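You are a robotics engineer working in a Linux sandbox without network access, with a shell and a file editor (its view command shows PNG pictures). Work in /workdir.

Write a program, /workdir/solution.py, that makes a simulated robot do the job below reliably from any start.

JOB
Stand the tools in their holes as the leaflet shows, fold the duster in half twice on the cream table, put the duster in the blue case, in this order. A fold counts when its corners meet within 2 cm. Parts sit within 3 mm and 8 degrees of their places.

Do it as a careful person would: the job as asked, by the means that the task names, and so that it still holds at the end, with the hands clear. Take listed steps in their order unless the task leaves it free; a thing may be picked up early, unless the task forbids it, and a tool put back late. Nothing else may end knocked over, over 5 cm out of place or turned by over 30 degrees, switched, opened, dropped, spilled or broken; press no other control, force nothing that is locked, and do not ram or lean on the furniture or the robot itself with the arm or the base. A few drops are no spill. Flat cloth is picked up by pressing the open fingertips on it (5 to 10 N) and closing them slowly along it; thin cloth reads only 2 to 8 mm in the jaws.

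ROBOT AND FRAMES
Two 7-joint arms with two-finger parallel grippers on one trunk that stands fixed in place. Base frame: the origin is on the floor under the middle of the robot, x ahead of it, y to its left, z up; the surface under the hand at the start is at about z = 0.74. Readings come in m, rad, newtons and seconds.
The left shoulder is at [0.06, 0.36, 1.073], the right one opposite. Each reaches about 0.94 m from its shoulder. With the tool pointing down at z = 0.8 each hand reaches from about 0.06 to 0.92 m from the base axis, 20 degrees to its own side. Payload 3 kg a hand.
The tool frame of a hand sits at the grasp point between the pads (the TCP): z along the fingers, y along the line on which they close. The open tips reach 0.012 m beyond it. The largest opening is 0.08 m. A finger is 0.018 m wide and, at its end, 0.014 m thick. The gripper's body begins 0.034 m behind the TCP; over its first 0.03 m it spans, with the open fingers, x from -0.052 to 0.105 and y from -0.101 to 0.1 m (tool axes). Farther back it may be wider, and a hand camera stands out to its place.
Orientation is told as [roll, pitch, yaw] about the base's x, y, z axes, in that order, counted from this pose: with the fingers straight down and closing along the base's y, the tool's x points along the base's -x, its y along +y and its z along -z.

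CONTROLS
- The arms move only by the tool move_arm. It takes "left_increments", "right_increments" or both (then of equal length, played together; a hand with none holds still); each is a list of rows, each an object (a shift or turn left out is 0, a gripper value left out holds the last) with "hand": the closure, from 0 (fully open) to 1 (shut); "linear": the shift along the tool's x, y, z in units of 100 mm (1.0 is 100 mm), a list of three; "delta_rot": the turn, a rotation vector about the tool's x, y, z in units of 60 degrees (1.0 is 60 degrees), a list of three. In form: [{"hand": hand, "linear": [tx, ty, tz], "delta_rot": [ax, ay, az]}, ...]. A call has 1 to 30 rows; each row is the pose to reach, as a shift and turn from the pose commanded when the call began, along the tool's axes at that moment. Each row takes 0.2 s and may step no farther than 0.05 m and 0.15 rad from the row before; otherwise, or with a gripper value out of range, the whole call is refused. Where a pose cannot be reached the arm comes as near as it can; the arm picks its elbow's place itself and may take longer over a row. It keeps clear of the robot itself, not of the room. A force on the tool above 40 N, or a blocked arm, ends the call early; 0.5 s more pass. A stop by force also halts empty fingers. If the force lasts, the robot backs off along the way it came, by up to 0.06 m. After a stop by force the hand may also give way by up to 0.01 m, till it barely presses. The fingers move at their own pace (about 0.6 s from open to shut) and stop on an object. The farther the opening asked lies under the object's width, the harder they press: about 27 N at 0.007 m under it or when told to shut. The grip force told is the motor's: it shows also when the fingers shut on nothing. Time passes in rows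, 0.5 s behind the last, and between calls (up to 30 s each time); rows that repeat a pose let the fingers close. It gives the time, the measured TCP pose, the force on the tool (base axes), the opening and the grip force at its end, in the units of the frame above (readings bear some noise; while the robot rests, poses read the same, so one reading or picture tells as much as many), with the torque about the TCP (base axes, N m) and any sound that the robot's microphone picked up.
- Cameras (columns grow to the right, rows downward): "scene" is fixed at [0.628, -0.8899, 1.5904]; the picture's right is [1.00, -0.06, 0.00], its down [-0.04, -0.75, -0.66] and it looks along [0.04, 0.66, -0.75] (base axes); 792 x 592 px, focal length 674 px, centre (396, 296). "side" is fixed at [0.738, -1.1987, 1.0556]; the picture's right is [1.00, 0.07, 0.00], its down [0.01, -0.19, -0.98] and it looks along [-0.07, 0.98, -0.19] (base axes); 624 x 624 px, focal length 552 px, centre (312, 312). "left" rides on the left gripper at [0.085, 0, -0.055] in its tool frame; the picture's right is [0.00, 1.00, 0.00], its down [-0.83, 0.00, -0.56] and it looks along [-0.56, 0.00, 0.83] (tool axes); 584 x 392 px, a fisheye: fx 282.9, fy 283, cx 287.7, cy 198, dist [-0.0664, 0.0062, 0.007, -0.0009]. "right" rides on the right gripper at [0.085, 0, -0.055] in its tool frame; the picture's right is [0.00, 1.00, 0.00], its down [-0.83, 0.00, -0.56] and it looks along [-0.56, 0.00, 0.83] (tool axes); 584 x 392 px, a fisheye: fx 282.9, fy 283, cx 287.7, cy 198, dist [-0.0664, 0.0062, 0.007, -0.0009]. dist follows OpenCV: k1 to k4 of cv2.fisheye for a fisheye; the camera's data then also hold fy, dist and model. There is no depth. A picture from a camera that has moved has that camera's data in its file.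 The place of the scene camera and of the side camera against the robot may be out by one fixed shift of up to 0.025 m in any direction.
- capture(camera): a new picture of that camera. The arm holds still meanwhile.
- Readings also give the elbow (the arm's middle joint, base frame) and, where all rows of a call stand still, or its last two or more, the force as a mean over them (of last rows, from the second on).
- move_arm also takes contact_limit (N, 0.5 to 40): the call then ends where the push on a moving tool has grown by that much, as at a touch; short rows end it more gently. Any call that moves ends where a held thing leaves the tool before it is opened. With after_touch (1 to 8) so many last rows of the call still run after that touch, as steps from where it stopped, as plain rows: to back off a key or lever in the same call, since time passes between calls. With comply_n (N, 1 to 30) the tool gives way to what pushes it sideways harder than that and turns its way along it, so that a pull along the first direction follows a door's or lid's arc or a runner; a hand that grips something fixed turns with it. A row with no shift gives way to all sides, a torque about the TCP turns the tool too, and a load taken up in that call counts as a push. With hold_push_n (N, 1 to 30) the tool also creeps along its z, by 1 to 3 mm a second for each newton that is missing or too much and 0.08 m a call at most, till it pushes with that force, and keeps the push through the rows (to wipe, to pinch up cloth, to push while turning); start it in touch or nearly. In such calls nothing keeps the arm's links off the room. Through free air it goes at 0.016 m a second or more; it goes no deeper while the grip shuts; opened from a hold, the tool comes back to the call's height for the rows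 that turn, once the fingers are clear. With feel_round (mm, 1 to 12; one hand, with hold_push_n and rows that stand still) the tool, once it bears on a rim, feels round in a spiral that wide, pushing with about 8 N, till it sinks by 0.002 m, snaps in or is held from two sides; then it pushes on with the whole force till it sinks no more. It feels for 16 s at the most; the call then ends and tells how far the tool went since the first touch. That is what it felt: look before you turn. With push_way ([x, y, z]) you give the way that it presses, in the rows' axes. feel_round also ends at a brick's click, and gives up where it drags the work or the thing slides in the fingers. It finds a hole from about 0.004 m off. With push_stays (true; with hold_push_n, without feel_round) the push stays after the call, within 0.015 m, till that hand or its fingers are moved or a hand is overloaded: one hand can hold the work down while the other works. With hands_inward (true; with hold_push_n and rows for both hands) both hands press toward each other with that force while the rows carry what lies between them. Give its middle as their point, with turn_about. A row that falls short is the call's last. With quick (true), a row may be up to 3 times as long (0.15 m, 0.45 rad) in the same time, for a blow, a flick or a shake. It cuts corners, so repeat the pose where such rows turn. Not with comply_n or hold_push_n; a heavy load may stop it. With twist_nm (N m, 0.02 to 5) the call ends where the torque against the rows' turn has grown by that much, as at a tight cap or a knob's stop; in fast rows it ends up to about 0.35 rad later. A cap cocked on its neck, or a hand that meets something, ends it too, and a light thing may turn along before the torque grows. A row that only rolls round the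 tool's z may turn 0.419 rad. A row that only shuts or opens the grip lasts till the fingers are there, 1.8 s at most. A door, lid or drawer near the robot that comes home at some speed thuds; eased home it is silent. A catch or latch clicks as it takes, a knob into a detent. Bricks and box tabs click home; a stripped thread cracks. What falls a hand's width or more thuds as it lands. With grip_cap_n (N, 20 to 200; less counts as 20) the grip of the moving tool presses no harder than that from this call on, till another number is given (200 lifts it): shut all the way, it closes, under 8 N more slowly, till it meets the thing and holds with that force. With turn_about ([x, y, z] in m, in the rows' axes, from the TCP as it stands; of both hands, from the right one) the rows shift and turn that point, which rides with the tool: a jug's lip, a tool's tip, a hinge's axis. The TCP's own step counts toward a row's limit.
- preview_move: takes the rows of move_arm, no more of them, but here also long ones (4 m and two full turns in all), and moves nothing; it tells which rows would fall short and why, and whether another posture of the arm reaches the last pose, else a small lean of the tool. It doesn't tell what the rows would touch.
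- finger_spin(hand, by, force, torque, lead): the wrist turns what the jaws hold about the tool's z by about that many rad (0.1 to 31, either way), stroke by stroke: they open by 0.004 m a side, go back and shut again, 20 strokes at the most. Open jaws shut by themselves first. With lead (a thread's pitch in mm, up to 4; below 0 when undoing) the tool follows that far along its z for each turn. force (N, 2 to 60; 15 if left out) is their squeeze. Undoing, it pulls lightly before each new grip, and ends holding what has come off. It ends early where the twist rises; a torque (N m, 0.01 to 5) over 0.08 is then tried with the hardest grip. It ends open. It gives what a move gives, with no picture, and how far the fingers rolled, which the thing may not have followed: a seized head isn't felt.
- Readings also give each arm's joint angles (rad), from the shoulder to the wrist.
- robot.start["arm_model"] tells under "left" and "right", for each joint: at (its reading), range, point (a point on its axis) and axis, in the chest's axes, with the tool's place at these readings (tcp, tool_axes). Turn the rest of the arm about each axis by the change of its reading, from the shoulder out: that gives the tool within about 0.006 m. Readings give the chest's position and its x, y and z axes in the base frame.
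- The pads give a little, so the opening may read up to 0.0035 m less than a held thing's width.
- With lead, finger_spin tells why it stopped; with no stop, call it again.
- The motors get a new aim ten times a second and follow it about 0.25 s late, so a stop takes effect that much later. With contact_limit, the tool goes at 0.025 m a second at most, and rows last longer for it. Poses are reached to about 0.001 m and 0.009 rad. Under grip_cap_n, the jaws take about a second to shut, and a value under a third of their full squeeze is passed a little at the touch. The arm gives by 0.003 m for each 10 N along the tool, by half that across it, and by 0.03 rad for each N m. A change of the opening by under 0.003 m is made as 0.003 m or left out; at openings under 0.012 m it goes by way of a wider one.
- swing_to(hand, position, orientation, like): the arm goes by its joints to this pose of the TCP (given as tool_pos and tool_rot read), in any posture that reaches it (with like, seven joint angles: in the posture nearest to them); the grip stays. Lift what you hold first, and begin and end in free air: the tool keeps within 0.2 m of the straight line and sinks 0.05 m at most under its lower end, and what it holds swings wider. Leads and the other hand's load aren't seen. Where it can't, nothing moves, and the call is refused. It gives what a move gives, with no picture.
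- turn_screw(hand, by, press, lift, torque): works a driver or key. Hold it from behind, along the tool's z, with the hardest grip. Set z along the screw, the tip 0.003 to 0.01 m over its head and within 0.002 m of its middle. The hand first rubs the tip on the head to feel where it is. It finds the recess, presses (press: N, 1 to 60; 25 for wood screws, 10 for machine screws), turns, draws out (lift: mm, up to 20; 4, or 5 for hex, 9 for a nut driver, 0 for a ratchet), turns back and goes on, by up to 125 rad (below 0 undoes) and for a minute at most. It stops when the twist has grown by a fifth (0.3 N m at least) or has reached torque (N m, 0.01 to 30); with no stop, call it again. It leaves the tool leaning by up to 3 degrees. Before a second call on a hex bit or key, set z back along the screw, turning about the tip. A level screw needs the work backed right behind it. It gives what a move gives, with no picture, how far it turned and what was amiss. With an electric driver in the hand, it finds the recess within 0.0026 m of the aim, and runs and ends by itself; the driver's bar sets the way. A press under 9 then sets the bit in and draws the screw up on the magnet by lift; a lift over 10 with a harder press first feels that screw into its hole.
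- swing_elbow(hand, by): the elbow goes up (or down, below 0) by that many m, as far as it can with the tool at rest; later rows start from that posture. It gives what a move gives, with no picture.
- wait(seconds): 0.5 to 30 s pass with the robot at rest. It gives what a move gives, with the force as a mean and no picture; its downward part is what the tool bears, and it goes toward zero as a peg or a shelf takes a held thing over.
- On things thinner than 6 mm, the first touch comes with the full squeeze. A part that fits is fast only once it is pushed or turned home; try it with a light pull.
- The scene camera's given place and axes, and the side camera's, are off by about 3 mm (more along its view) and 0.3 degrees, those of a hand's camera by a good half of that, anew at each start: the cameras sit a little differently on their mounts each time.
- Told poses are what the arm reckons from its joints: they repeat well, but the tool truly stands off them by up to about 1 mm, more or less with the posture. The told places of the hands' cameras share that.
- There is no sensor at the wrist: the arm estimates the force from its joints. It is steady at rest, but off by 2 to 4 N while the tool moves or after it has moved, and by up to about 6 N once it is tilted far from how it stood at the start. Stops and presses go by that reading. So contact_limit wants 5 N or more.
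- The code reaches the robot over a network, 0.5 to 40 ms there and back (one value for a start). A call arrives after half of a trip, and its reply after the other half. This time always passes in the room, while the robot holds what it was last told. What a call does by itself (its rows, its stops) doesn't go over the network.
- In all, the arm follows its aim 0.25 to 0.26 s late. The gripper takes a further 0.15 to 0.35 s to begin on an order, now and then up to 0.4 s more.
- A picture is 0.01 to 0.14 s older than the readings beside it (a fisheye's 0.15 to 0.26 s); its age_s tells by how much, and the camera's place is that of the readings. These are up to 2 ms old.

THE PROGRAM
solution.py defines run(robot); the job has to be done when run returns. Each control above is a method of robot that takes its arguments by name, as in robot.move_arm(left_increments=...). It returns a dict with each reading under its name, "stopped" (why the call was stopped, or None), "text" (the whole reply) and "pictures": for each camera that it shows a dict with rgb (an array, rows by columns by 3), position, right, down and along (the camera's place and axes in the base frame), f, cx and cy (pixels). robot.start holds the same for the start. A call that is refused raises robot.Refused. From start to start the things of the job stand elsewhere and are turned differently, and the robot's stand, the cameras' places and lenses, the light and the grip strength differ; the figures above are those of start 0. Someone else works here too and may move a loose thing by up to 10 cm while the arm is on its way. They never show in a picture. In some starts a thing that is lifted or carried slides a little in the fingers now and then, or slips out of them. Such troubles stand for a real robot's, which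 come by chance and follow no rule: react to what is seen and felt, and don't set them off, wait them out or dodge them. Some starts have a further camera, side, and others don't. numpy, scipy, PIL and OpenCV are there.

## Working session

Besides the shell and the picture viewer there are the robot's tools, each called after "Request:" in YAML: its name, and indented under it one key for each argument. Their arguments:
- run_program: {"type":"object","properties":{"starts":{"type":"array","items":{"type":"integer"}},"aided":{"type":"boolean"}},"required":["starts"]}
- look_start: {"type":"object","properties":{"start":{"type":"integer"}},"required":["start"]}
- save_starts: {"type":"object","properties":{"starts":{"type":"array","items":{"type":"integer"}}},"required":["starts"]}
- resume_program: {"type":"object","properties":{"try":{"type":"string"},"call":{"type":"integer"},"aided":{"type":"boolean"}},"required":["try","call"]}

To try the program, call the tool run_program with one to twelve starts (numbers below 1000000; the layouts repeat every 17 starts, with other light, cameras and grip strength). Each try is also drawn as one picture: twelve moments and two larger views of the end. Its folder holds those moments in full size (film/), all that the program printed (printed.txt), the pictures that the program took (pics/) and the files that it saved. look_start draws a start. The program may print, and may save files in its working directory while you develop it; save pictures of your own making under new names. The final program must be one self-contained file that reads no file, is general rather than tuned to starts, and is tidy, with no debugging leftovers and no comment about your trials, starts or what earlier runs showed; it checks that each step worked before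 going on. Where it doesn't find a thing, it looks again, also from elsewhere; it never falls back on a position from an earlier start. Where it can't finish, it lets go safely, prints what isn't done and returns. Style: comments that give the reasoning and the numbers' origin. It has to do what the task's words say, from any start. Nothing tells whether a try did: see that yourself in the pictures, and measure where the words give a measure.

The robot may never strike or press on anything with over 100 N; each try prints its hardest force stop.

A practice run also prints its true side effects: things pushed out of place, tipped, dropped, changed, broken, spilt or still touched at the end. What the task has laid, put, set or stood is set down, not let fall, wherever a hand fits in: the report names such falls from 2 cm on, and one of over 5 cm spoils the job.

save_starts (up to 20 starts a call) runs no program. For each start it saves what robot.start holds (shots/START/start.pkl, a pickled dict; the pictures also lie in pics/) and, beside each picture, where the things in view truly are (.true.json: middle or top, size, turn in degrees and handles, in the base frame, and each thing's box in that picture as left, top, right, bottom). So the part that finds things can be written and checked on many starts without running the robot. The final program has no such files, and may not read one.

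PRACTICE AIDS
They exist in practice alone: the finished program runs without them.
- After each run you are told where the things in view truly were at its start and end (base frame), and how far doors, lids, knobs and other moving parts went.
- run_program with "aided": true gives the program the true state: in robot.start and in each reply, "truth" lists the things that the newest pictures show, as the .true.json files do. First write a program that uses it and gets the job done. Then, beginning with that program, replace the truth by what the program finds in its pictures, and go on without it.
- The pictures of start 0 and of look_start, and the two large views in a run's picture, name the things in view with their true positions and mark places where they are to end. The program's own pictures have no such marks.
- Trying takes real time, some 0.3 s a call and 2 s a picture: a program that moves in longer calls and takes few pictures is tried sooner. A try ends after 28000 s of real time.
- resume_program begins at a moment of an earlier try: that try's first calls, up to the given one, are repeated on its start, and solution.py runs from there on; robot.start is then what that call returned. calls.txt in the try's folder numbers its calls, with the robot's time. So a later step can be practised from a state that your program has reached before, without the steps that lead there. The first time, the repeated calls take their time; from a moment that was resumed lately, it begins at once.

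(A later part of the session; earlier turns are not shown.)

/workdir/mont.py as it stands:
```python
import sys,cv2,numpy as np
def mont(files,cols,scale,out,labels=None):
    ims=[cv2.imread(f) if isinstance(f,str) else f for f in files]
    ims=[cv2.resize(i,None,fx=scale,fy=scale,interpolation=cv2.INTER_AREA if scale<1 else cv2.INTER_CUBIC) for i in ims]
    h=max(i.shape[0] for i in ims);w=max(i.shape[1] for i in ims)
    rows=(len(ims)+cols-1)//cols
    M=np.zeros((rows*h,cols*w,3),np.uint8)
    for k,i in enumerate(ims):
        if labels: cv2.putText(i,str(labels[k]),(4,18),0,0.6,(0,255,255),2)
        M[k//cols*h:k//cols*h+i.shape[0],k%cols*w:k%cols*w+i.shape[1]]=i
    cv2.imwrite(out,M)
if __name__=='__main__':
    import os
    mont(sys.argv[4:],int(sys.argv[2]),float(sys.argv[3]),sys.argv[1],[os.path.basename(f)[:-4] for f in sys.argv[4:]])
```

```bash
cd /workdir; cat src/25_table.py src/30_things.py; cat dv.py
```

```text
# ----------------------------------------------------------------------------
# The table
# ----------------------------------------------------------------------------

class Table:
    """A frame at the table's corner nearest the robot, where both arms reach:
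    u runs along the front edge (on the right arm's side), v along the near end."""

    def __init__(self, corner, yaw):
        self.corner, self.yaw = level(corner), yaw
        self.U, self.V = heading(yaw), heading(yaw + 90)

    def point(self, u, v, z=TABLE_Z):
        u, v = np.asarray(u, float)[..., None], np.asarray(v, float)[..., None]
        return self.corner + u * self.U + v * self.V + z * UP

    def uv(self, p):
        return (np.asarray(p, float)[..., :2] - self.corner[:2]) @ np.array([self.U[:2], self.V[:2]]).T

    def grid(self, u_range, v_range, step, z=TABLE_Z):
        return self.point(*np.meshgrid(np.arange(*u_range, step), np.arange(*v_range, step), indexing='ij'), z)


def largest_patch(mask):
    labels, count = ndimage.label(mask)
    return labels == 1 + np.argmax(np.bincount(labels.ravel())[1:]) if count else np.zeros_like(mask, bool)


def find_table(view):
    """The two edges that meet nearest the robot, roughly; None if they do not show."""
    places = Table([0, 0], 0).grid((0, 1.2), (-0.9, 0.6), 0.005)
    # The floor has much the same hue, but at most 0.7 of the brightness.
    top = (view.read(view.colour('table'), places) > 0.8) & (view.read(view.features[2], places) > -0.3)
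    top = ndimage.binary_opening(top)
    if top.sum() < 3000:
        return None
    bins, best = np.arange(-1.5, 1.5, 0.004), (0.0, None)
    for yaw in np.arange(-89.0, 0.0):
        # With the true yaw, the count of the top's points jumps at each of the edges.
        counts = [np.histogram(c, bins)[0].astype(float) for c in Table([0, 0], yaw).uv(places[top]).T]
        rises = [ndimage.gaussian_filter1d(c, 1.5, order=1) * (np.cumsum(c) < 0.08 * c.sum()) for c in counts]
        score = rises[0].max() * rises[1].max()
        if score > best[0]:
            best = score, Table(Table([0, 0], yaw).point(*(bins[r.argmax()] + 0.002 for r in rises)), yaw)
    return best[1]


def fit_table(views, table):
    """The same edges to a millimetre, where the top's colour ends; None if they do not show."""
    across, along = np.arange(-0.02, 0.02, 0.0005), np.arange(0.03, 0.5, 0.005)
    edges = [], []
    for view in views:
        shade = view.features[2] + 3 * np.minimum(view.features[0], 0)  # the floor is darker and greener
        for k, edge in enumerate(edges):
            places = table.point(*np.meshgrid(across, along)[::1 - 2 * k])
            rise = ndimage.gaussian_filter1d(view.read(shade, places), 2, axis=1, order=1)
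            peak = rise.argmax(1)
            inner = places[np.arange(len(peak)), np.minimum(peak + 10, len(across) - 1)]
            good = (view.read(view.colour('table'), inner) > 0.5) & (view.read(view.clear, places).min(1) > 0.9)
            edge.extend(places[np.arange(len(peak)), peak][good & (rise.max(1) > 0.015)])
    if min(len(edge) for edge in edges) < 12:
        return None

    def misfit(x):
        return np.concatenate([Table(x, x[2]).uv(edge)[:, k] for k, edge in enumerate(edges)]) * 1000

    x = optimize.least_squares(misfit, [*table.corner[:2], table.yaw], loss='cauchy', x_scale=[0.001, 0.001, 0.3]).x
    return Table(x, x[2]) if np.median(abs(misfit(x))) < 2 else None


class Leaflet:
    """A board 0.42 m wide that slants back by 27 degrees to a height of 0.265 m.
    x runs along its foot from the end near the robot, y back from that foot."""
    SLANT = np.radians(27)

    def __init__(self, corner, yaw):
        self.frame = Table(corner, yaw)

    def distance(self, points):
        x, y = np.moveaxis(self.frame.uv(points), -1, 0)
        z = points[..., 2] - TABLE_Z
        return np.max([-x, x - 0.42, z * np.sin(self.SLANT) - y * np.cos(self.SLANT), z - 0.265], axis=0)


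def find_leaflet(views, table):
    """By its white margin along the foot and up the near end; None if it does not show."""
    along, up = np.arange(0.02, 0.3, 0.03), np.arange(0.02, 0.2, 0.02)
    corners = table.grid((0.1, 0.5), (0.25, 0.55), 0.004, 0.0).reshape(-1, 1, 3)
    best = (0.6, None)
    for yaw in table.yaw + np.arange(-16, 17, 2):
        frame, score = Table([0, 0], yaw), 0
        for inward in (0.005, -0.005):
            x, height = np.r_[along, inward + 0 * up], np.r_[inward + 0 * along, up]
            points = corners + frame.point(x, height * np.tan(Leaflet.SLANT)) + height[:, None] * UP
            pixels = [view.pixel(points) for view in views]
            paper = sum(view.sample(view.colour('paper'), px) for view, px in zip(views, pixels))
            seen = sum(view.sample(view.clear, px) for view, px in zip(views, pixels))
            score = score + np.sign(inward) * (paper / np.maximum(seen, 1)).mean(1)
        if score.max() > best[0]:
            best = score.max(), Leaflet(corners[score.argmax(), 0], yaw)
    log('leaflet', best[0], best[1] and (table.uv(best[1].frame.corner), best[1].frame.yaw))  #DEV
    return best[1]


# ----------------------------------------------------------------------------
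# The case and the tools
# ----------------------------------------------------------------------------

# The case, measured in pictures: x runs along its foam strip from the widest
# hole to the narrowest, y from the plain end wall towards the strip.
CASE_HALF = (0.096, 0.120)
RIM_Z, FLOOR_Z = TABLE_Z + 0.026, TABLE_Z + 0.004
STRIP_FROM = 0.069
INSIDE_Y = -0.023                               # middle of the free floor
HOLE_Y = 0.093
HOLE_X = np.array([-0.0757, -0.0386, -0.0054, 0.0247, 0.0518, 0.0778])
HOLE_RADIUS = np.array([0.0124, 0.0104, 0.0082, 0.0068, 0.0054, 0.0038])


class Case:
    def __init__(self, x, y, yaw):
        self.centre, self.yaw = np.array([x, y, 0.0]), yaw

    def point(self, x, y, z=RIM_Z):
        x, y = np.asarray(x, float)[..., None], np.asarray(y, float)[..., None]
        return self.centre + x * heading(self.yaw) + y * heading(self.yaw + 90) + z * UP

    def holes(self):
        return self.point(HOLE_X, HOLE_Y)


def find_case(view, places, yaws):
    """The case among the places (a grid, rows by columns by 3) and yaws, and its score
    from 0 to 1: blue rim and floor, a dark strip, and nothing of these round it."""
    x, y = (m.ravel() for m in np.meshgrid(np.arange(-0.108, 0.109, 0.008), np.arange(-0.132, 0.133, 0.008)))
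    outside = (abs(x) > CASE_HALF[0]) | (abs(y) > CASE_HALF[1])
    strip = ~outside & (y > STRIP_FROM)
    floor = ~outside & ~strip
    blue, foam, duster = (view.read(view.colour(c), at(places[0, 0], RIM_Z) + places - places[0, 0])
                          for c in ('blue', 'foam', 'yellow'))
    steps = np.array([places[1, 0] - places[0, 0], places[0, 1] - places[0, 0]])[:, :2]
    half = int(0.175 / np.linalg.norm(steps[0])) + 1
    best = (-9.0, None)
    for yaw in yaws:
        cells = np.round(Case(0, 0, yaw).point(x, y)[:, :2] @ np.linalg.inv(steps)).astype(int) + half
        score = 0
        for image, part, weight in ((blue + 0.7 * duster, floor, 0.5), (foam, strip, 0.5), (blue + foam, outside, -0.5)):
            kernel = np.zeros((2 * half + 1,) * 2, np.float32)
            np.add.at(kernel, tuple(cells[part].T), weight / part.sum())
            score = score + cv2.filter2D(image, -1, kernel, borderType=cv2.BORDER_CONSTANT)
        k = np.unravel_index(score.argmax(), score.shape)
        if score[k] > best[0]:
            best = float(score[k]), Case(*places[k][:2], yaw)
    return best[::-1]


def fit_case(view, case):
    """The case's place to a millimetre, by its outer edge in a view from over its middle."""
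    along = np.linspace(-0.85, 0.85, 30)
    sides = [(along * CASE_HALF[0], s * CASE_HALF[1] + 0 * along, 0, s) for s in (-1, 1)]
    sides += [(s * CASE_HALF[0] + 0 * along, along * CASE_HALF[1], s, 0) for s in (-1, 1)]
    part = np.maximum(view.colour('blue'), view.colour('foam'))
    blueness = cv2.GaussianBlur(np.clip(view.features[1] - view.features[0], 0, 0.5), (0, 0), 0.7)

    def contrast(x, image, width):
        c = Case(*x)
        return np.array([np.mean(view.read(image, c.point(px - width * nx, py - width * ny))
                                 - view.read(image, c.point(px + width * nx, py + width * ny)))
                         for px, py, nx, ny in sides])

    x = np.array([*case.centre[:2], case.yaw])
    for image, widths in ((part, (0.003, 0.008, 0.016)), (blueness, (0.001, 0.002))):
        start = x + np.vstack([np.zeros(3), np.diag([widths[1], widths[1], 300 * widths[1]])])
        x = optimize.minimize(lambda x: -sum(contrast(x, image, w).sum() for w in widths), x, method='Nelder-Mead',
                              options={'initial_simplex': start, 'xatol': 0.0002, 'fatol': 0.001}).x
    return Case(*x), float(np.sort(contrast(x, part, 0.004))[1:].mean())


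def ring(count):
    a = np.arange(count) * 2 * np.pi / count
    return np.stack([np.cos(a), np.sin(a), 0 * a], -1)


def square_grid(half, step):
    steps = np.arange(-round(half / step), round(half / step) + 1) * step
    return np.stack(np.meshgrid(steps, steps, [0.0]), -1).reshape(-1, 3)


def find_holes(view, case, which, reach=0.008):
    """Middles of the empty holes that show within reach of their places on case.
    They are searched for as a row, so that none is taken for its neighbour."""
    shade = cv2.GaussianBlur(np.log(view.rgb.mean(-1) + 6), (0, 0), 0.6)
    outward, shifts = ring(32), square_grid(reach, 0.0007)

    def darkness(middles, radius):
        rim = middles[..., None, :]
        step = (view.read(shade, rim + outward * (radius + 0.001))
                - view.read(shade, rim + outward * (radius - 0.001)))
        return np.clip(step, -0.25, 0.25).mean(-1)      # a hole is 0.3 to 1 darker in ln

    middle, best = case.holes()[which].mean(0), (-1.0, None)
    for twist in (0, -1.5, 1.5, -3, 3):
        holes = middle + (case.holes() - middle) @ turn(UP, twist).T
        score = sum(darkness(holes[k] + shifts, HOLE_RADIUS[k]) for k in which)
        if score.max() > best[0]:
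            best = score.max(), holes + shifts[score.argmax()]
    found = {}
    for k in which:
        near = best[1][k] + square_grid(0.0015, 0.0003)
        score = darkness(near, HOLE_RADIUS[k])
        if score.max() < 0.17:
            continue
        # The steepest rise along each spoke lies on the rim; a circle is fitted to these.
        spoke = HOLE_RADIUS[k] + np.arange(-0.002, 0.002, 0.0001)
        guess = near[score > score.max() - 0.01].mean(0)
        profile = view.read(shade, guess + outward[:, None] * spoke[:, None])
        rim = spoke[ndimage.gaussian_filter1d(profile, 3, axis=1, order=1).argmax(1)]
        fit = optimize.least_squares(lambda c: (outward[:, :2] @ c[:2] + c[2] - rim) * 1000,
                                     [0, 0, HOLE_RADIUS[k]], loss='cauchy', f_scale=0.2).x
        found[k] = guess + level(fit)
    return found


def calibrate(sightings, case):
    """The hand camera's mounting error and the case's place, from the holes as
    seen with the hand turned different ways: sightings are (view, holes found)."""
    seen = [(view, list(holes), view.pixel(list(holes.values()))) for view, holes in sightings]

    def misfit(x):
        holes, out = Case(*x[6:]).holes(), [x[:3] / 0.002, x[3:6] / 0.003]  # spreads from the task
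        for view, which, pixels in seen:
            view.correct(x[:6])
            out.append((view.pixel(holes[which]) - pixels).ravel() / 0.4)
        return np.concatenate(out)

    x = optimize.least_squares(misfit, [0] * 6 + [*case.centre[:2], case.yaw],
                               x_scale=[0.001] * 8 + [0.3], loss='soft_l1').x
    log('mount', np.round(x[:3] * 1000, 1), np.round(np.degrees(x[3:6]), 2), 'rms %.2f' % np.std(misfit(x)[6:] * .4), [len(s[1]) for s in seen])  #DEV
    return x[:6], Case(*x[6:])


class Tool:
    """A turned part. bands: (colour, height, radius, height, radius) in mm from the foot.
    grips: heights of the TCP over the foot (mm) at which the pads lie on straight sides."""

    def __init__(self, name, hole, grips, bands):
        self.name, self.hole, self.grips = name, hole, np.array(grips) / 1000
        self.height = bands[-1][3] / 1000
        self.z = np.arange(0.00025, self.height, 0.0005)
        band = np.searchsorted([b[3] / 1000 for b in bands], self.z)
        self.r = np.array([np.interp(z * 1000, bands[k][1::2], bands[k][2::2]) / 1000
                           for z, k in zip(self.z, band)])
        self.colour = np.array([bands[k][0] for k in band])
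        self.opening = 2 * self.r.max() + 0.012     # 6 mm of play a side while the fingers pass it

    def width_at(self, rise):
        """What the pads meet: they reach from 12 mm below the TCP to 5 mm above it."""
        return 2 * self.r[(self.z > rise - TIP) & (self.z < rise + 0.005)].max(initial=0.0)


# In the leaflet's order, which fills the holes from the widest to the narrowest.
# The shapes are measured in close pictures.
TOOLS = [
    Tool('oiler', 0, (45, 48), [('yellow', 0, 11.5, 44, 11.5), ('yellow', 44, 11.5, 49.5, 5.5),
                                ('red', 49.5, 5.5, 57, 5.5), ('red', 57, 5.5, 76, 1)]),
    Tool('drill chuck', 1, (27, 31, 35, 40, 45), [('dark', 0, 9.4, 23, 9.4), ('steel', 23, 9.6, 41.5, 9.6),
                                                  ('dark', 41.5, 9.3, 52, 3)]),
    Tool('brass arbor', 2, (27, 31, 35, 40, 45), [('brass', 0, 7.5, 41, 7.5), ('brass', 41, 3.5, 54, 3.5)]),
    Tool('chip brush', 3, (51, 56, 61), [('wood', 0, 6, 52, 6), ('steel', 52, 6.2, 64, 6.2),
                                         ('dark', 64, 5.7, 82, 7.2)]),
    Tool('marking crayon', 4, (40, 45, 50, 56), [('green', 0, 4.7, 60, 4.7), ('green', 60, 4.7, 70, 1.5)]),
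    Tool('tommy bar', 5, (35, 39, 58), [('steel', 0, 3.2, 49, 3.2), ('red', 49, 5.5, 55, 7),
                                        ('red', 55, 7, 61, 7), ('red', 61, 7, 64, 4.5)]),
]
BLOCK_Z, BLOCK_FLOOR_Z = TABLE_Z + 0.018, TABLE_Z + 0.006   # the wooden block: top, floor of its holes


def cross_section(view, points, axes):
    """At points on a tool's axis: the unit vectors towards the camera and sideways, both
    square to the axis, and the tangent of the angle between the axis and the line of sight."""
    sight = view.position - points
    along = (sight * axes).sum(-1, keepdims=True)
    toward = sight - along * axes
    distance = np.linalg.norm(toward, axis=-1, keepdims=True) + 1e-9
    return toward / distance, np.cross(toward / distance, axes), (distance / (abs(along) + 1e-9))[..., 0]


def likeness(views, tool, feet, axes=UP, every=0.004, margin=0.004, lowest=0.024):
    """For each of the feet (n by 3), from 0 to 1, how well the views show the tool there:
    its bands' colours down its middle, and others beside it. The lowest part is left
    out, since it may stand in a hole."""
    picks = np.searchsorted(tool.z, np.arange(tool.height - 0.002, lowest, -every))[::-1]
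    z, r, colours = tool.z[picks], tool.r[picks], tool.colour[picks]
    # A band shows only in a view so slanting that nothing above it overhangs it.
    overhang = np.array([np.max((tool.r[k:] - tool.r[k]) / (tool.z[k:] - tool.z[k] + 1e-4)) for k in picks])
    # Steel mirrors what is round it and wood looks like the block, so they count for little.
    weight = np.where(np.isin(colours, ('steel', 'wood')), 0.15, 1.0)
    total, seen = np.zeros(len(feet)), np.zeros(len(feet))
    for view in views:
        toward, aside, slant = cross_section(view, feet + tool.height / 2 * axes, axes)
        for k in range(len(picks)):
            middle, fits = feet + z[k] * axes, view.colour(colours[k])
            front = view.pixel(middle + 0.8 * r[k] * toward)
            beside = [view.read(fits, middle + s * (tool.r.max() + margin) * aside) for s in (-1, 1)]
            w = weight[k] * view.sample(view.clear, front) * (slant > overhang[k])
            total += w * view.sample(fits, front) * (1 - 0.5 * sum(beside) * weight[k])
            seen += w
    # A place that hardly shows in the views is not to score well on a few pixels.
    return total / np.maximum(seen, 0.6 * len(views) * weight.sum())


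def outline_fit(views, tool, feet, axes=UP, lowest=0.014):
    """For each of the feet, how sharply the colour changes across the tool's two sides."""
    picks = np.arange(np.searchsorted(tool.z, lowest), len(tool.z), 3)
    middles = feet[:, None] + tool.z[picks, None] * np.reshape(axes, (-1, 1, 3))
    total = np.zeros(len(feet))
    for view in views:
        aside = cross_section(view, feet + tool.height / 2 * axes, axes)[1][:, None]
        for side in (-aside, aside):
            inner, outer = (view.pixel(middles + (tool.r[picks, None] + d) * side) for d in (-0.0008, 0.0008))
            change = np.linalg.norm(view.sample(view.ln, inner) - view.sample(view.ln, outer), axis=-1)
            total += (np.minimum(change, 0.8) * view.sample(view.clear, outer)).mean(1)
    return total / (2 * len(views))


def pin_down(views, tool, near):
    """The foot of the tool that stands near that place, from close views of two sides."""
    def best(feet):
        return feet[(outline_fit(views, tool, feet) + 0.5 * likeness(views, tool, feet, UP, 0.002, 0.002)).argmax()]

    foot = best(at(near, TABLE_Z + 0.003) + square_grid(0.015, 0.001))
    around = at(foot, BLOCK_Z) + (tool.r[0] + 0.005) * ring(24)
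    in_block = sum(view.read(view.colour('block') - view.colour('table'), around).sum() for view in views) > 0
    return best(at(foot, BLOCK_FLOOR_Z if in_block else TABLE_Z) + square_grid(0.003, 0.00025))


def find_tools(views, tools, places, ruled_out):
    """{tool: foot} for those of the tools that stand on one of the places (n by 3), but not
    at a (tool, place) of ruled_out. The surest is placed first and keeps the others off."""
    feet = places * [1, 1, 0] + (TABLE_Z + 0.003) * UP
    scores = {tool: likeness(views, tool, feet) for tool in tools}
    for tool, place in ruled_out:
        if tool in scores:
            scores[tool][np.linalg.norm((feet - place)[:, :2], axis=1) < 0.012] *= 0.7
    found = {}
    while scores:
        tool = max(scores, key=lambda t: scores[t].max())
        score = scores.pop(tool)
        log('  coarse', tool.name, feet[score.argmax()], '%.2f' % score.max(), 'next %.2f' % score[np.linalg.norm(feet - feet[score.argmax()], axis=1) > .02].max())  #DEV
        if score.max() < 0.4:
            break
        found[tool] = feet[score.argmax()]
        for other in scores.values():
            other[np.linalg.norm(feet - found[tool], axis=1) < 0.018] = 0
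    return found
"""offline access to the sources"""
import os,glob,pickle,sys,numpy as np,cv2
os.chdir('/workdir');_src=''.join(open(f).read() for f in sorted(glob.glob('src/*.py'))).replace("open('log.txt', 'w')","sys.stdout")
exec(compile(_src,'SRC','exec'));open('/tmp/SRC.py','w').write(_src)
from mont import mont
def load(f): return pickle.load(open(f,'rb'))
S22=(17,18,19,20,21,22,24,25,29,31)
def pics(s,run='022'): return [load(f) for f in sorted(glob.glob(f'runs/{run}_start{s}/p[0-9]*.pkl'))]
NAMES=('oiler','drill chuck','brass arbor','chip brush','marking crayon','tommy bar')
```

```bash
cd /workdir; for s in 40 41 42 43 45 47 48 51 52 55; do echo == $s; grep -E 'SETB|CASE|touch|FINAL|^\[.*!|feel|swing' runs/026_start$s/log.txt | cut -c1-220; grep inhand runs/026_start$s/log.txt | awk '{printf "%s ", $0} END {print ""}' | sed 's/inhand//g' | cut -c1-400; done
```

```text
== 40
[166] ! right p [ 0.3798 -0.1845  0.7969] off [ 0.0017 -0.0018 -0.0187] ang 0.9 q [ 0.147  0.183  0.284  2.803 -0.267  0.175 -2.81 ] F [-1.5  2.2 -1. ] stopped in row 10 (right hand): it sank and bears again, or is held 
feel foot 0.7462 [-1.5  2.2 -1. ] 0.0124 [ 0.0019 -0.0018] stopped in row 10 (right hand): it sank and bears again, or is held from two sides; the commanded pose is now the measured one
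[206] ! right p [ 0.3951 -0.1616  0.7862] off [ 0.0011 -0.0007 -0.0138] ang 1.1 q [ 0.188  0.283  0.304  2.611 -0.271  0.456 -3.101] F [-1.3  0.3  1.8] stopped in row 10 (right hand): it sank and bears again, or is held 
feel foot 0.7465 [-1.3  0.3  1.8] 0.0093 [ 0.0023 -0.0005] stopped in row 10 (right hand): it sank and bears again, or is held from two sides; the commanded pose is now the measured one
[242] ! right p [ 0.4097 -0.1383  0.7814] off [ 0.0018  0.0003 -0.0202] ang 0.3 q [ 0.206  0.394  0.34   2.414 -0.281  0.721 -3.053] F [-1.6  0.7  2.2] stopped in row 10 (right hand): it sank and bears again, or is held 
feel foot 0.7463 [-1.6  0.7  2.2] 0.0063 [0.0024 0.0011] stopped in row 10 (right hand): it sank and bears again, or is held from two sides; the commanded pose is now the measured one
FINAL []
 oiler [-1.   0.7  0.9] 1 0.0225  chuck [-0.8 -0.8  0.3] 1 0.0196  arbor [-0.5  0.   0.6] 0 0.0151  brush [ 0.3 -0.3  0.4] 0 0.0124  crayon [ 0.1  0.5 -0.2] 0 0.0093  bar [1.2 1.5 0.7] 0 0.0063 
== 41
[72] ! right p [ 0.6115 -0.1291  0.791 ] off [-0.0044 -0.0044 -0.0187] ang 0.8 q [ 0.169  0.609  0.218  2.021 -0.255  0.529 -0.309] F [ 0.7 -0.2  0.1] stopped in row 10 (right hand): it sank and bears again, or is held f
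feel foot 0.7459 [ 0.7 -0.2  0.1] 0.0224 [-0.0034 -0.0037] stopped in row 10 (right hand): it sank and bears again, or is held from two sides; the commanded pose is now the measured one
[139] ! right p [ 0.5617 -0.1794  0.7906] off [-0.0015 -0.0028 -0.0019] ang 0.3 q [ 0.086  0.487  0.232  2.257 -0.265  0.421 -0.34 ] F [-0.1 -0.7  0. ] stopped in row 10 (right hand): it sank and bears again, or is held 
feel foot 0.7627 [-0.1 -0.7  0. ] 0.0148 [-0.0008 -0.0029] stopped in row 10 (right hand): it sank and bears again, or is held from two sides; the commanded pose is now the measured one
[174] ! right p [ 0.5415 -0.1975  0.811 ] off [-0.0003 -0.0004 -0.0187] ang 0.3 q [ 0.138  0.379  0.169  2.353 -0.157  0.426 -0.438] F [-0.5  0.3  0.7] stopped in row 10 (right hand): it sank and bears again, or is held 
feel foot 0.7600 [-0.5  0.3  0.7] 0.0125 [0.0003 0.0008] stopped in row 10 (right hand): it sank and bears again, or is held from two sides; the commanded pose is now the measured one
FINAL []
 oiler [-0.3 -0.3  0.1] 1 0.0224  chuck [ 0.1 -0.2  0.5] 0 0.0194  arbor [ 0.  -0.3 19.1] 0 0.0148  brush [-1.4 -1.6 14.4] 1 0.0125  crayon [-0.5 -0.5  0.2] 0 0.0091  bar [-0.5  0.   0.1] 0 0.0065 
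== 42
[79] ! right p [ 0.4444 -0.3576  0.7906] off [-0.0015 -0.003  -0.018 ] ang 1.1 q [-0.079  0.227  0.063  2.74  -0.099  0.188 -0.454] F [1.9 1.  2.9] stopped in row 10 (right hand): it sank and bears again, or is held from
feel foot 0.7458 [1.9 1.  2.9] 0.0222 [-0.0019 -0.0029] stopped in row 10 (right hand): it sank and bears again, or is held from two sides; the commanded pose is now the measured one
[128] ! right p [ 0.4127 -0.3416  0.7794] off [-0.0027 -0.0044 -0.0134] ang 1.6 q [ 0.063  0.305 -0.237  2.669 -1.681 -0.044  1.845] F [-1.6 -0.8  9.2] stopped in row 10 (right hand): it sank and bears again, or is held 
feel foot 0.7521 [-1.6 -0.8  9.2] 0.0192 [-0.0024 -0.0053] stopped in row 10 (right hand): it sank and bears again, or is held from two sides; the commanded pose is now the measured one
[165] ! right p [ 0.3864 -0.3211  0.7796] off [-0.0008  0.0004 -0.0161] ang 1.0 q [ 0.492  0.255 -0.529  2.817 -1.196 -0.009  2.053] F [1.6 0.1 2.4] stopped in row 10 (right hand): it sank and bears again, or is held fro
feel foot 0.7488 [1.6 0.1 2.4] 0.0152 [-0.0007  0.0011] stopped in row 10 (right hand): it sank and bears again, or is held from two sides; the commanded pose is now the measured one
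[211] ! right p [ 0.3628 -0.3004  0.7972] off [-0.0016  0.0018 -0.0182] ang 1.5 q [ 0.731  0.257 -0.562  2.632  0.412  0.862 -0.058] F [1.3 2.5 2.2] stopped in row 10 (right hand): it sank and bears again, or is held fro
feel foot 0.7460 [1.3 2.5 2.2] 0.0122 [-0.0019  0.0018] stopped in row 10 (right hand): it sank and bears again, or is held from two sides; the commanded pose is now the measured one
feel foot 0.7455 [  1.3 -10.8  13.3] 0.0092 [-0.0024  0.002 ] None
feel foot 0.7431 [ 1.9 -1.1  6.2] 0.0135 [-0.0019 -0.002 ] None
FINAL ['marking crayon', 'tommy bar']
 oiler [-0.8 -0.9 -0.7] 2 0.0223  chuck [ 0.4 -0.3 -0.2] 0 0.0192  arbor [-1.2  0.5 -0.3] 3 0.0152  brush [ 0.3 -0.4  0.3] 0 0.0123  crayon [-0.4 -0.2 -0.3] 0 0.0091  bar [ 0.1 -0.5  0. ] 1 0.0139 
== 43
FINAL []
 oiler [-0.1 -1.  -0.7] 2 0.0224  chuck [ 0.  -0.1  0.3] 1 0.0194  arbor [0.  0.7 0.2] 0 0.0152  brush [ 0.6  0.  -0.5] 0 0.0124  crayon [ 0.1 -0.3 -0.3] 0 0.0092  bar [-0.5  0.5 -0.3] 1 0.0062 
== 45
[99] ! right p [0.5318 0.0332 0.7893] off [-0.001  -0.0004 -0.0182] ang 0.7 q [ 0.216  0.682  0.442  2.014 -0.258  0.431 -0.955] F [ 1.7  3.5 -0.8] stopped in row 10 (right hand): it sank and bears again, or is held from
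feel foot 0.7495 [ 1.7  3.5 -0.8] 0.019 [-0.0009  0.0001] stopped in row 10 (right hand): it sank and bears again, or is held from two sides; the commanded pose is now the measured one
[132] ! right p [0.5526 0.0088 0.7822] off [-0.0001 -0.0001 -0.0182] ang 0.1 q [ 0.206  0.719  0.436  1.92  -0.504  0.616 -1.473] F [0.4 3.5 2.3] stopped in row 10 (right hand): it sank and bears again, or is held from t
feel foot 0.7466 [0.4 3.5 2.3] 0.0151 [-0.0014  0.0006] stopped in row 10 (right hand): it sank and bears again, or is held from two sides; the commanded pose is now the measured one
FINAL []
 oiler [ 0.8  1.2 -0.1] 1 0.0227  chuck [-0.2  0.3  1.9] 1 0.019  arbor [-1.6  1.2  0. ] 1 0.0151  brush [ 0.6  1.1 -0.7] 1 0.0123  crayon [0.3 0.  0.1] 1 0.009  bar [ 0.3 -0.5  0.1] 0 0.0062 
== 47
[71] ! right p [ 0.5374 -0.2583  0.793 ] off [-0.0022 -0.0002 -0.0209] ang 0.2 q [ 0.093  0.386  0.099  2.421 -0.131  0.333 -0.394] F [-1.3  0.6  1.6] stopped in row 10 (right hand): it sank and bears again, or is held f
feel foot 0.7473 [-1.3  0.6  1.6] 0.0224 [-0.0017 -0.    ] stopped in row 10 (right hand): it sank and bears again, or is held from two sides; the commanded pose is now the measured one
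[170] ! right p [ 0.4655 -0.3235  0.7965] off [ 0.0012  0.001  -0.0184] ang 0.5 q [ 0.054  0.241  0.028  2.684 -0.045  0.215 -0.585] F [-0.2  0.4 -0.1] stopped in row 10 (right hand): it sank and bears again, or is held 
feel foot 0.7455 [-0.2  0.4 -0.1] 0.0122 [0.0011 0.0006] stopped in row 10 (right hand): it sank and bears again, or is held from two sides; the commanded pose is now the measured one
[236] ! right p [ 0.4236 -0.3606  0.7807] off [-0.0012 -0.0017 -0.0179] ang 0.4 q [-0.103  0.293  0.204  2.602  2.197  0.113 -2.628] F [-0.6  0.5  0.8] stopped in row 10 (right hand): it sank and bears again, or is held 
feel foot 0.7463 [-0.6  0.5  0.8] 0.0061 [-0.0008 -0.0013] stopped in row 10 (right hand): it sank and bears again, or is held from two sides; the commanded pose is now the measured one
FINAL []
 oiler [-1.  -0.3  1.6] 1 0.0224  chuck [ 0.1 -0.1 -0.4] 1 0.0198  arbor [-0.4 -0.2  0.4] 0 0.0154  brush [-0.2  0.3 -0.7] 1 0.0125  crayon [-0.6  0.  -0.5] 0 0.0093  bar [-0.3 -0.1  0.3] 3 0.0061 
== 48
[86] ! right p [0.695  0.071  0.8752] off [ 0.0002 -0.0011 -0.0054] ang 0.2 q [ 0.227  1.038  0.618  1.117 -0.574  1.148 -3.007] F [ 0.6 -0.6 -0.5] stopped in row 7 (right hand): the held thing left the tool; the command
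SETBACK 86 the drill chuck has slipped out
SETBACK 119 the drill chuck is not where it seemed to be
SETBACK 144 the drill chuck is not where it seemed to be
SETBACK 169 the drill chuck is not where it seemed to be
[239] ! right p [ 0.6822 -0.0974  0.7966] off [ 0.0003  0.0006 -0.0187] ang 0.8 q [ 0.199  0.782  0.223  1.665 -0.229  0.735 -1.208] F [0.5 0.  0.5] stopped in row 10 (right hand): it sank and bears again, or is held fro
feel foot 0.7458 [0.5 0.  0.5] 0.0125 [0.0004 0.0002] stopped in row 10 (right hand): it sank and bears again, or is held from two sides; the commanded pose is now the measured one
[304] ! right p [ 0.715  -0.1375  0.7808] off [-0.0015  0.0023 -0.0202] ang 0.4 q [-0.129  0.965  0.487  1.494 -0.084  0.864 -1.857] F [ 1.  -0.8  0.9] stopped in row 10 (right hand): it sank and bears again, or is held 
feel foot 0.7461 [ 1.  -0.8  0.9] 0.0064 [-0.001   0.0013] stopped in row 10 (right hand): it sank and bears again, or is held from two sides; the commanded pose is now the measured one
FINAL ['drill chuck', 'marking crayon']
 oiler [-0.6 -0.5 -0.4] 2 0.0224  arbor [-0.1  0.8  0.1] 0 0.0154  brush [ 0.1  1.2 -0.3] 0 0.0125  crayon [-0.8  0.7 -0.3] 0 0.0093  bar [-0.8  1.4  0.1] 0 0.0064 
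== 51
[106] ! right p [ 0.4817 -0.3262  0.78  ] off [ 0.0012 -0.0006 -0.015 ] ang 0.7 q [ 0.157  0.333 -0.162  2.63  -0.731  0.079  1.436] F [0.9 0.2 1.4] stopped in row 10 (right hand): it sank and bears again, or is held fro
feel foot 0.7495 [0.9 0.2 1.4] 0.0191 [ 0.002 -0.001] stopped in row 10 (right hand): it sank and bears again, or is held from two sides; the commanded pose is now the measured one
[179] ! right p [ 0.4433 -0.2699  0.7969] off [-0.003   0.0012 -0.0184] ang 0.6 q [ 0.176  0.218  0.04   2.726 -0.075  0.197  0.641] F [-0.6  2.   0.8] stopped in row 10 (right hand): it sank and bears again, or is held 
feel foot 0.7456 [-0.6  2.   0.8] 0.0125 [-0.0029  0.002 ] stopped in row 10 (right hand): it sank and bears again, or is held from two sides; the commanded pose is now the measured one
[253] ! right p [ 0.4158 -0.2259  0.7827] off [-0.0002  0.0008 -0.0191] ang 0.1 q [-1.182 -0.935  2.079  2.646  1.414  0.463  0.524] F [-0.4 -0.8  0.8] stopped in row 10 (right hand): it sank and bears again, or is held 
feel foot 0.7468 [-0.4 -0.8  0.8] 0.0059 [-0.      0.0009] stopped in row 10 (right hand): it sank and bears again, or is held from two sides; the commanded pose is now the measured one
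FINAL []
 oiler [-0.4 -0.9 -0.1] 0 0.0228  chuck [ 1.6 -1.5  0.1] 0 0.0191  arbor [ 0.4 -0.6 -0.1] 0 0.0152  brush [-1.1  0.  -0.2] 0 0.0125  crayon [-0.5  0.8 -0.5] 0 0.0092  bar [-1.   0.7  0.9] 0 0.0059 
== 52
[86] ! right p [ 0.7216 -0.0166  0.8418] off [-0.0001  0.0005 -0.0354] ang 0.4 q [ 0.152  1.145  0.628  0.97  -0.579  1.356 -2.969] F [-0.6  0.9 -0.5] stopped in row 6 (right hand): the held thing left the tool; the comm
SETBACK 86 the drill chuck has slipped out
[176] ! right p [ 0.622  -0.2502  0.788 ] off [ 0.0002 -0.0004 -0.0002] ang 0.4 q [ 0.099  0.555  0.087  2.11  -0.087  0.487 -0.447] F [-0.9  1.   1. ] stopped in row 10 (right hand): it sank and bears again, or is held 
feel foot 0.7610 [-0.9  1.   1. ] 0.0148 [ 0.0001 -0.0007] stopped in row 10 (right hand): it sank and bears again, or is held from two sides; the commanded pose is now the measured one
FINAL ['tommy bar']
 oiler [-1.  -0.2  0.6] 2 0.0226  chuck [ 0.8  1.5 -0.2] 0 0.0192  arbor [-1.1 -0.1 15. ] 1 0.0148  brush [0.  0.4 0.3] 1 0.0124  crayon [0.  0.2 0.3] 0 0.0092  bar [-0.3  0.9  0.1] 1 0.0062 
== 55
feel foot 0.7678 [0.2 4.9 9. ] 0.0114 [-0.0005 -0.0021] None
FINAL ['marking crayon']
 oiler [ 1.3  1.9 22.5] 2 0.0113  chuck [0.  0.2 0. ] 0 0.0197  arbor [-0.3  0.5 -0.4] 1 0.0152  brush [0.  0.5 0.3] 0 0.0124  crayon [ 0.3 -0.3 -0.7] 0 0.009  bar [ 1.3 -1.6 -0.5] 0 0.0062 
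```

```bash
cd /workdir; ls dev; cat dev/base1.py | head -150
```

```text
base0.py
base1.py
c1.py
d1.py
e1.py
e2.py
e3.py
e4.py
e5.py
e6.py
m1.py
U=np.array([1,-1,0])/2**.5;V=np.array([1,1,0])/2**.5;Z=np.array([0,0,1.])
def frame(robot):
    global O
    T=tru(robot.capture(camera='scene'))
    O=np.r_[T['cream table']['top'][:2] if 'cream table' in T else [0.993,-0.47],0]-.645*U-.314*V;return T
def W(u,v,z): return O+u*U+v*V+z*Z
def uv(p): return np.round([(np.r_[p[:2],0]-O)@U,(np.r_[p[:2],0]-O)@V]+list(p[2:]),3)
def project(c,P):
    P=np.asarray(P,float); d=P-np.asarray(c['position'])
    x=d@np.asarray(c['right']);y=d@np.asarray(c['down']);z=d@np.asarray(c['along'])
    if c.get('model')=='fisheye':
        r=np.hypot(x,y)+1e-12;t=np.arctan2(r,z);k=c['dist'];t2=t*t
        td=t*(1+t2*(k[0]+t2*(k[1]+t2*(k[2]+t2*k[3]))))
        return np.stack([c['cx']+c['f']*td*x/r,c['cy']+c['fy']*td*y/r],-1)
    z=np.maximum(z,1e-6)
    return np.stack([c['cx']+c['f']*x/z,c['cy']+c['f']*y/z],-1)
def yellow(rgb):
    f=rgb.astype(float);return (np.minimum(f[...,0],f[...,1])-f[...,2])/(f[...,0]+f[...,1]+10)>0.22
def bisect(im,c,r=0.035):
    g=np.stack(np.meshgrid(np.arange(-r,r,.001),np.arange(-r,r,.001)),-1).reshape(-1,2);g=g[np.linalg.norm(g,axis=1)<r]
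    q=np.round(project(im,np.c_[g+c[:2],np.full(len(g),c[2])])).astype(int);m=yellow(im['rgb'][q[:,1].clip(0,391),q[:,0].clip(0,583)])
    return unit(g[m].mean(0)),m.mean()*360
def rot2(v,a): a=np.radians(a);return np.array([v[0]*np.cos(a)-v[1]*np.sin(a),v[0]*np.sin(a)+v[1]*np.cos(a)])
def pinch2(A,xy,close,op=0.05,push=7,R=None,step=0.004,end=0.012,near=0,top=0.80):
    h=1-op/0.08
    if R is None: R=ori(yaw_for(close,near))
    A.path([(P(xy,top),R,h),(P(xy,0.772),None,h,2),(P(xy,0.764),None,h,2)])
    A.go(P(xy,0.745),contact_limit=6);z=A.p[2];w0=A.w
    n=int(np.ceil((op-end)/step));way=(A.cR.T@[0,0,-1.]).tolist()
    A.path([(None,None,h,2)]+[(None,None,1-x/0.08) for x in np.linspace(op,end,n+1)[1:]]+[(None,None,1,3)],hold_push_n=push,push_way=way)
    if A.last['stopped']: A.path([(None,None,1,3)],hold_push_n=push,push_way=way)
    return z,w0,A.w
def lf(p,R,side): return lean(p,R,side,0.705)
def top(A,c,z=1.0,az=None,down=100):
    """hand camera looks straight-ish down at c"""
    r=np.array(c[:2])-SH[A.side][:2]
    if az is None: az=np.degrees(np.arctan2(r[1],r[0]))
    R=aim(az,down);cam=P(c,z+0.05)-0.05*np.array([np.cos(np.radians(az)),np.sin(np.radians(az)),0]);p=cam-R@[0.085,0,-0.055]
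    A.path([(P(A.cp,max(A.cp[2],0.85)),None),(p,R,0.0)]);im=A.pic();d=tru(A.o)['duster']
    pickle.dump((im,d),open(f'look{int(A.last["time"]):03d}.pkl','wb'));print('look',int(A.last['time']),[uv(c).tolist() for c in d['own_corners']],d['lies_open'])
    return im,d
def cloth_pts(im,c,r=0.3,z=0.745,res=.002):
    g=np.stack(np.meshgrid(np.arange(-r,r,res),np.arange(-r,r,res)),-1).reshape(-1,2)+c[:2]
    q=np.round(project(im,np.c_[g,np.full(len(g),z)])).astype(int);ok=(q[:,0]>=0)&(q[:,0]<584)&(q[:,1]>=0)&(q[:,1]<392)
    m=cv2.morphologyEx(yellow2(im['rgb']).astype(np.uint8),cv2.MORPH_OPEN,np.ones((3,3)));n,lab,st,_=cv2.connectedComponentsWithStats(m);m=lab==1+np.argmax(st[1:,4])
    return g[ok&m[q[:,1].clip(0,391),q[:,0].clip(0,583)]]
def yellow2(rgb):
    f=rgb.astype(float);return ((np.minimum(f[...,0],f[...,1])-f[...,2])/(f[...,0]+f[...,1]+10)>0.2)&(f[...,1]>0.68*f[...,0])&(f[...,0]>f[...,1])
def handover(robot,A,L,T):
    m=np.array(T['duster']['centre'][:2]);H=np.array([0.55,-0.14])
    A.path([(P(m,0.86),ori(0),0.2),(P(m,0.79),None),(P(m,0.762),None,None,3),(None,None,1,2)]);print('heap',A.w)
    swing(L,P(H+[0.03,0.25],1.05),aim(-100,0),[0.4,0.2,0.15,1.95,1.6,1.0,-2.0])
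    A.path([(P(m,1.15),None),(P(H,1.33),aim(60,60))]);robot.wait(seconds=2)
    L.pic();d=tru(L.o)['duster'];C=np.array(d['own_corners']);i=np.argmin(C[:,2]);g=C[i]+[0,0,0.017]
    z=aim(-100,0)[:,2]
    L.path([(g-0.1*z,None),(g+0.003*z,None,None,4),(None,None,1,2)]);print('L',L.w,L.q)
    A.go(h=0,n=2);A.path([(P(H+[-0.02,-0.15],1.3),None),(W(0.35,0.05,1.1),aim(-45,90))])
    L.path([(W(0.0,0.25,1.28),aim(-90,20)),(W(0.0,0.25,1.26),aim(-45,50))])
    return i
def slide(A,T):
    c=np.array(T['blue case']['centre']);s=unit(np.r_[(c-T['blue case inside']['top'])[:2],0]);t=np.cross(Z,s)
    ext=0.12*abs(s@U)+0.096*abs(t@U);du=0.35+ext-uv(c)[0]
    cands=[(c-s*0.1175+t*k*0.06,s) for k in(-1,0,1)]+[(c+k*t*0.0935-s*0.06,t) for k in(-1,1)]
    dist=lambda p:np.linalg.norm((p-SH['right'])[:2])
    g,cl=min(cands,key=lambda a:max(0.3-dist(a[0]),dist(a[0]+du*U)-0.75))
    R=ori(yaw_for(cl,0));A.path([(P(g,0.9),R,0.7),(P(g,0.79),None),(P(g,0.762),None,None,3),(None,None,1,2)]);print('wall',A.w)
    A.go(P(g,0.7625)+du*U,step=0.02);print('slid',A.F);A.path([(None,None,0.7,2),(P(A.cp,0.88),None)])
    return g,R,du
def taut(A,L,d0):
    """both stand d0 apart along U; pull till the cloth resists"""
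    o=A.go(A.cp+0.14*unit(A.cp-L.cp),contact_limit=5,step=0.01);d=np.linalg.norm(A.p-L.p);print('taut',round(d0,3),round(d,3),A.F,L.F,str(o['stopped'])[:40],A.w,L.w)
    A.go(A.cp-0.008*unit(A.cp-L.cp));return d-0.008
def two(A,L,u0,v,z,d,RA,RL,step=0.045,**kw):
    pa,pl=W(u0+d,v,z),W(u0,v,z);n=int(np.ceil(max(np.linalg.norm(pa-A.cp),np.linalg.norm(pl-L.cp))/step))
    n=max(n,len(A.rows([(pa,RA)])),len(L.rows([(pl,RL)])));both(A,[(pa,RA,None,n)],L,[(pl,RL,None,n)],**kw)

def swing(A,p,R,like=None):
    e=Rot.from_matrix(R@R0).as_euler('xyz');kw={} if like is None else {'like':list(like)}
    o=A.r.swing_to(hand=A.side,position=[float(x) for x in p],orientation=[float(x) for x in e],**kw);A.take(o);A.cp,A.cR=A.p.copy(),A.R.copy();print('swing',A.side,A.p,A.q,o['time'],o['stopped'])
def close_look(A,c,az,h=0.16):
    R=aim(az,110);p=P(c,0.745+h)-R@[0.085,0,-0.055];A.path([(P(A.cp,max(A.cp[2],0.83)),None),(p,R,0)]);return snap(A)

def rolled(R,axis,deg): return Rot.from_rotvec(np.array(axis)*np.radians(deg)).as_matrix()@R
def cs(t): return [uv(c).tolist() for c in t['own_corners']]
```

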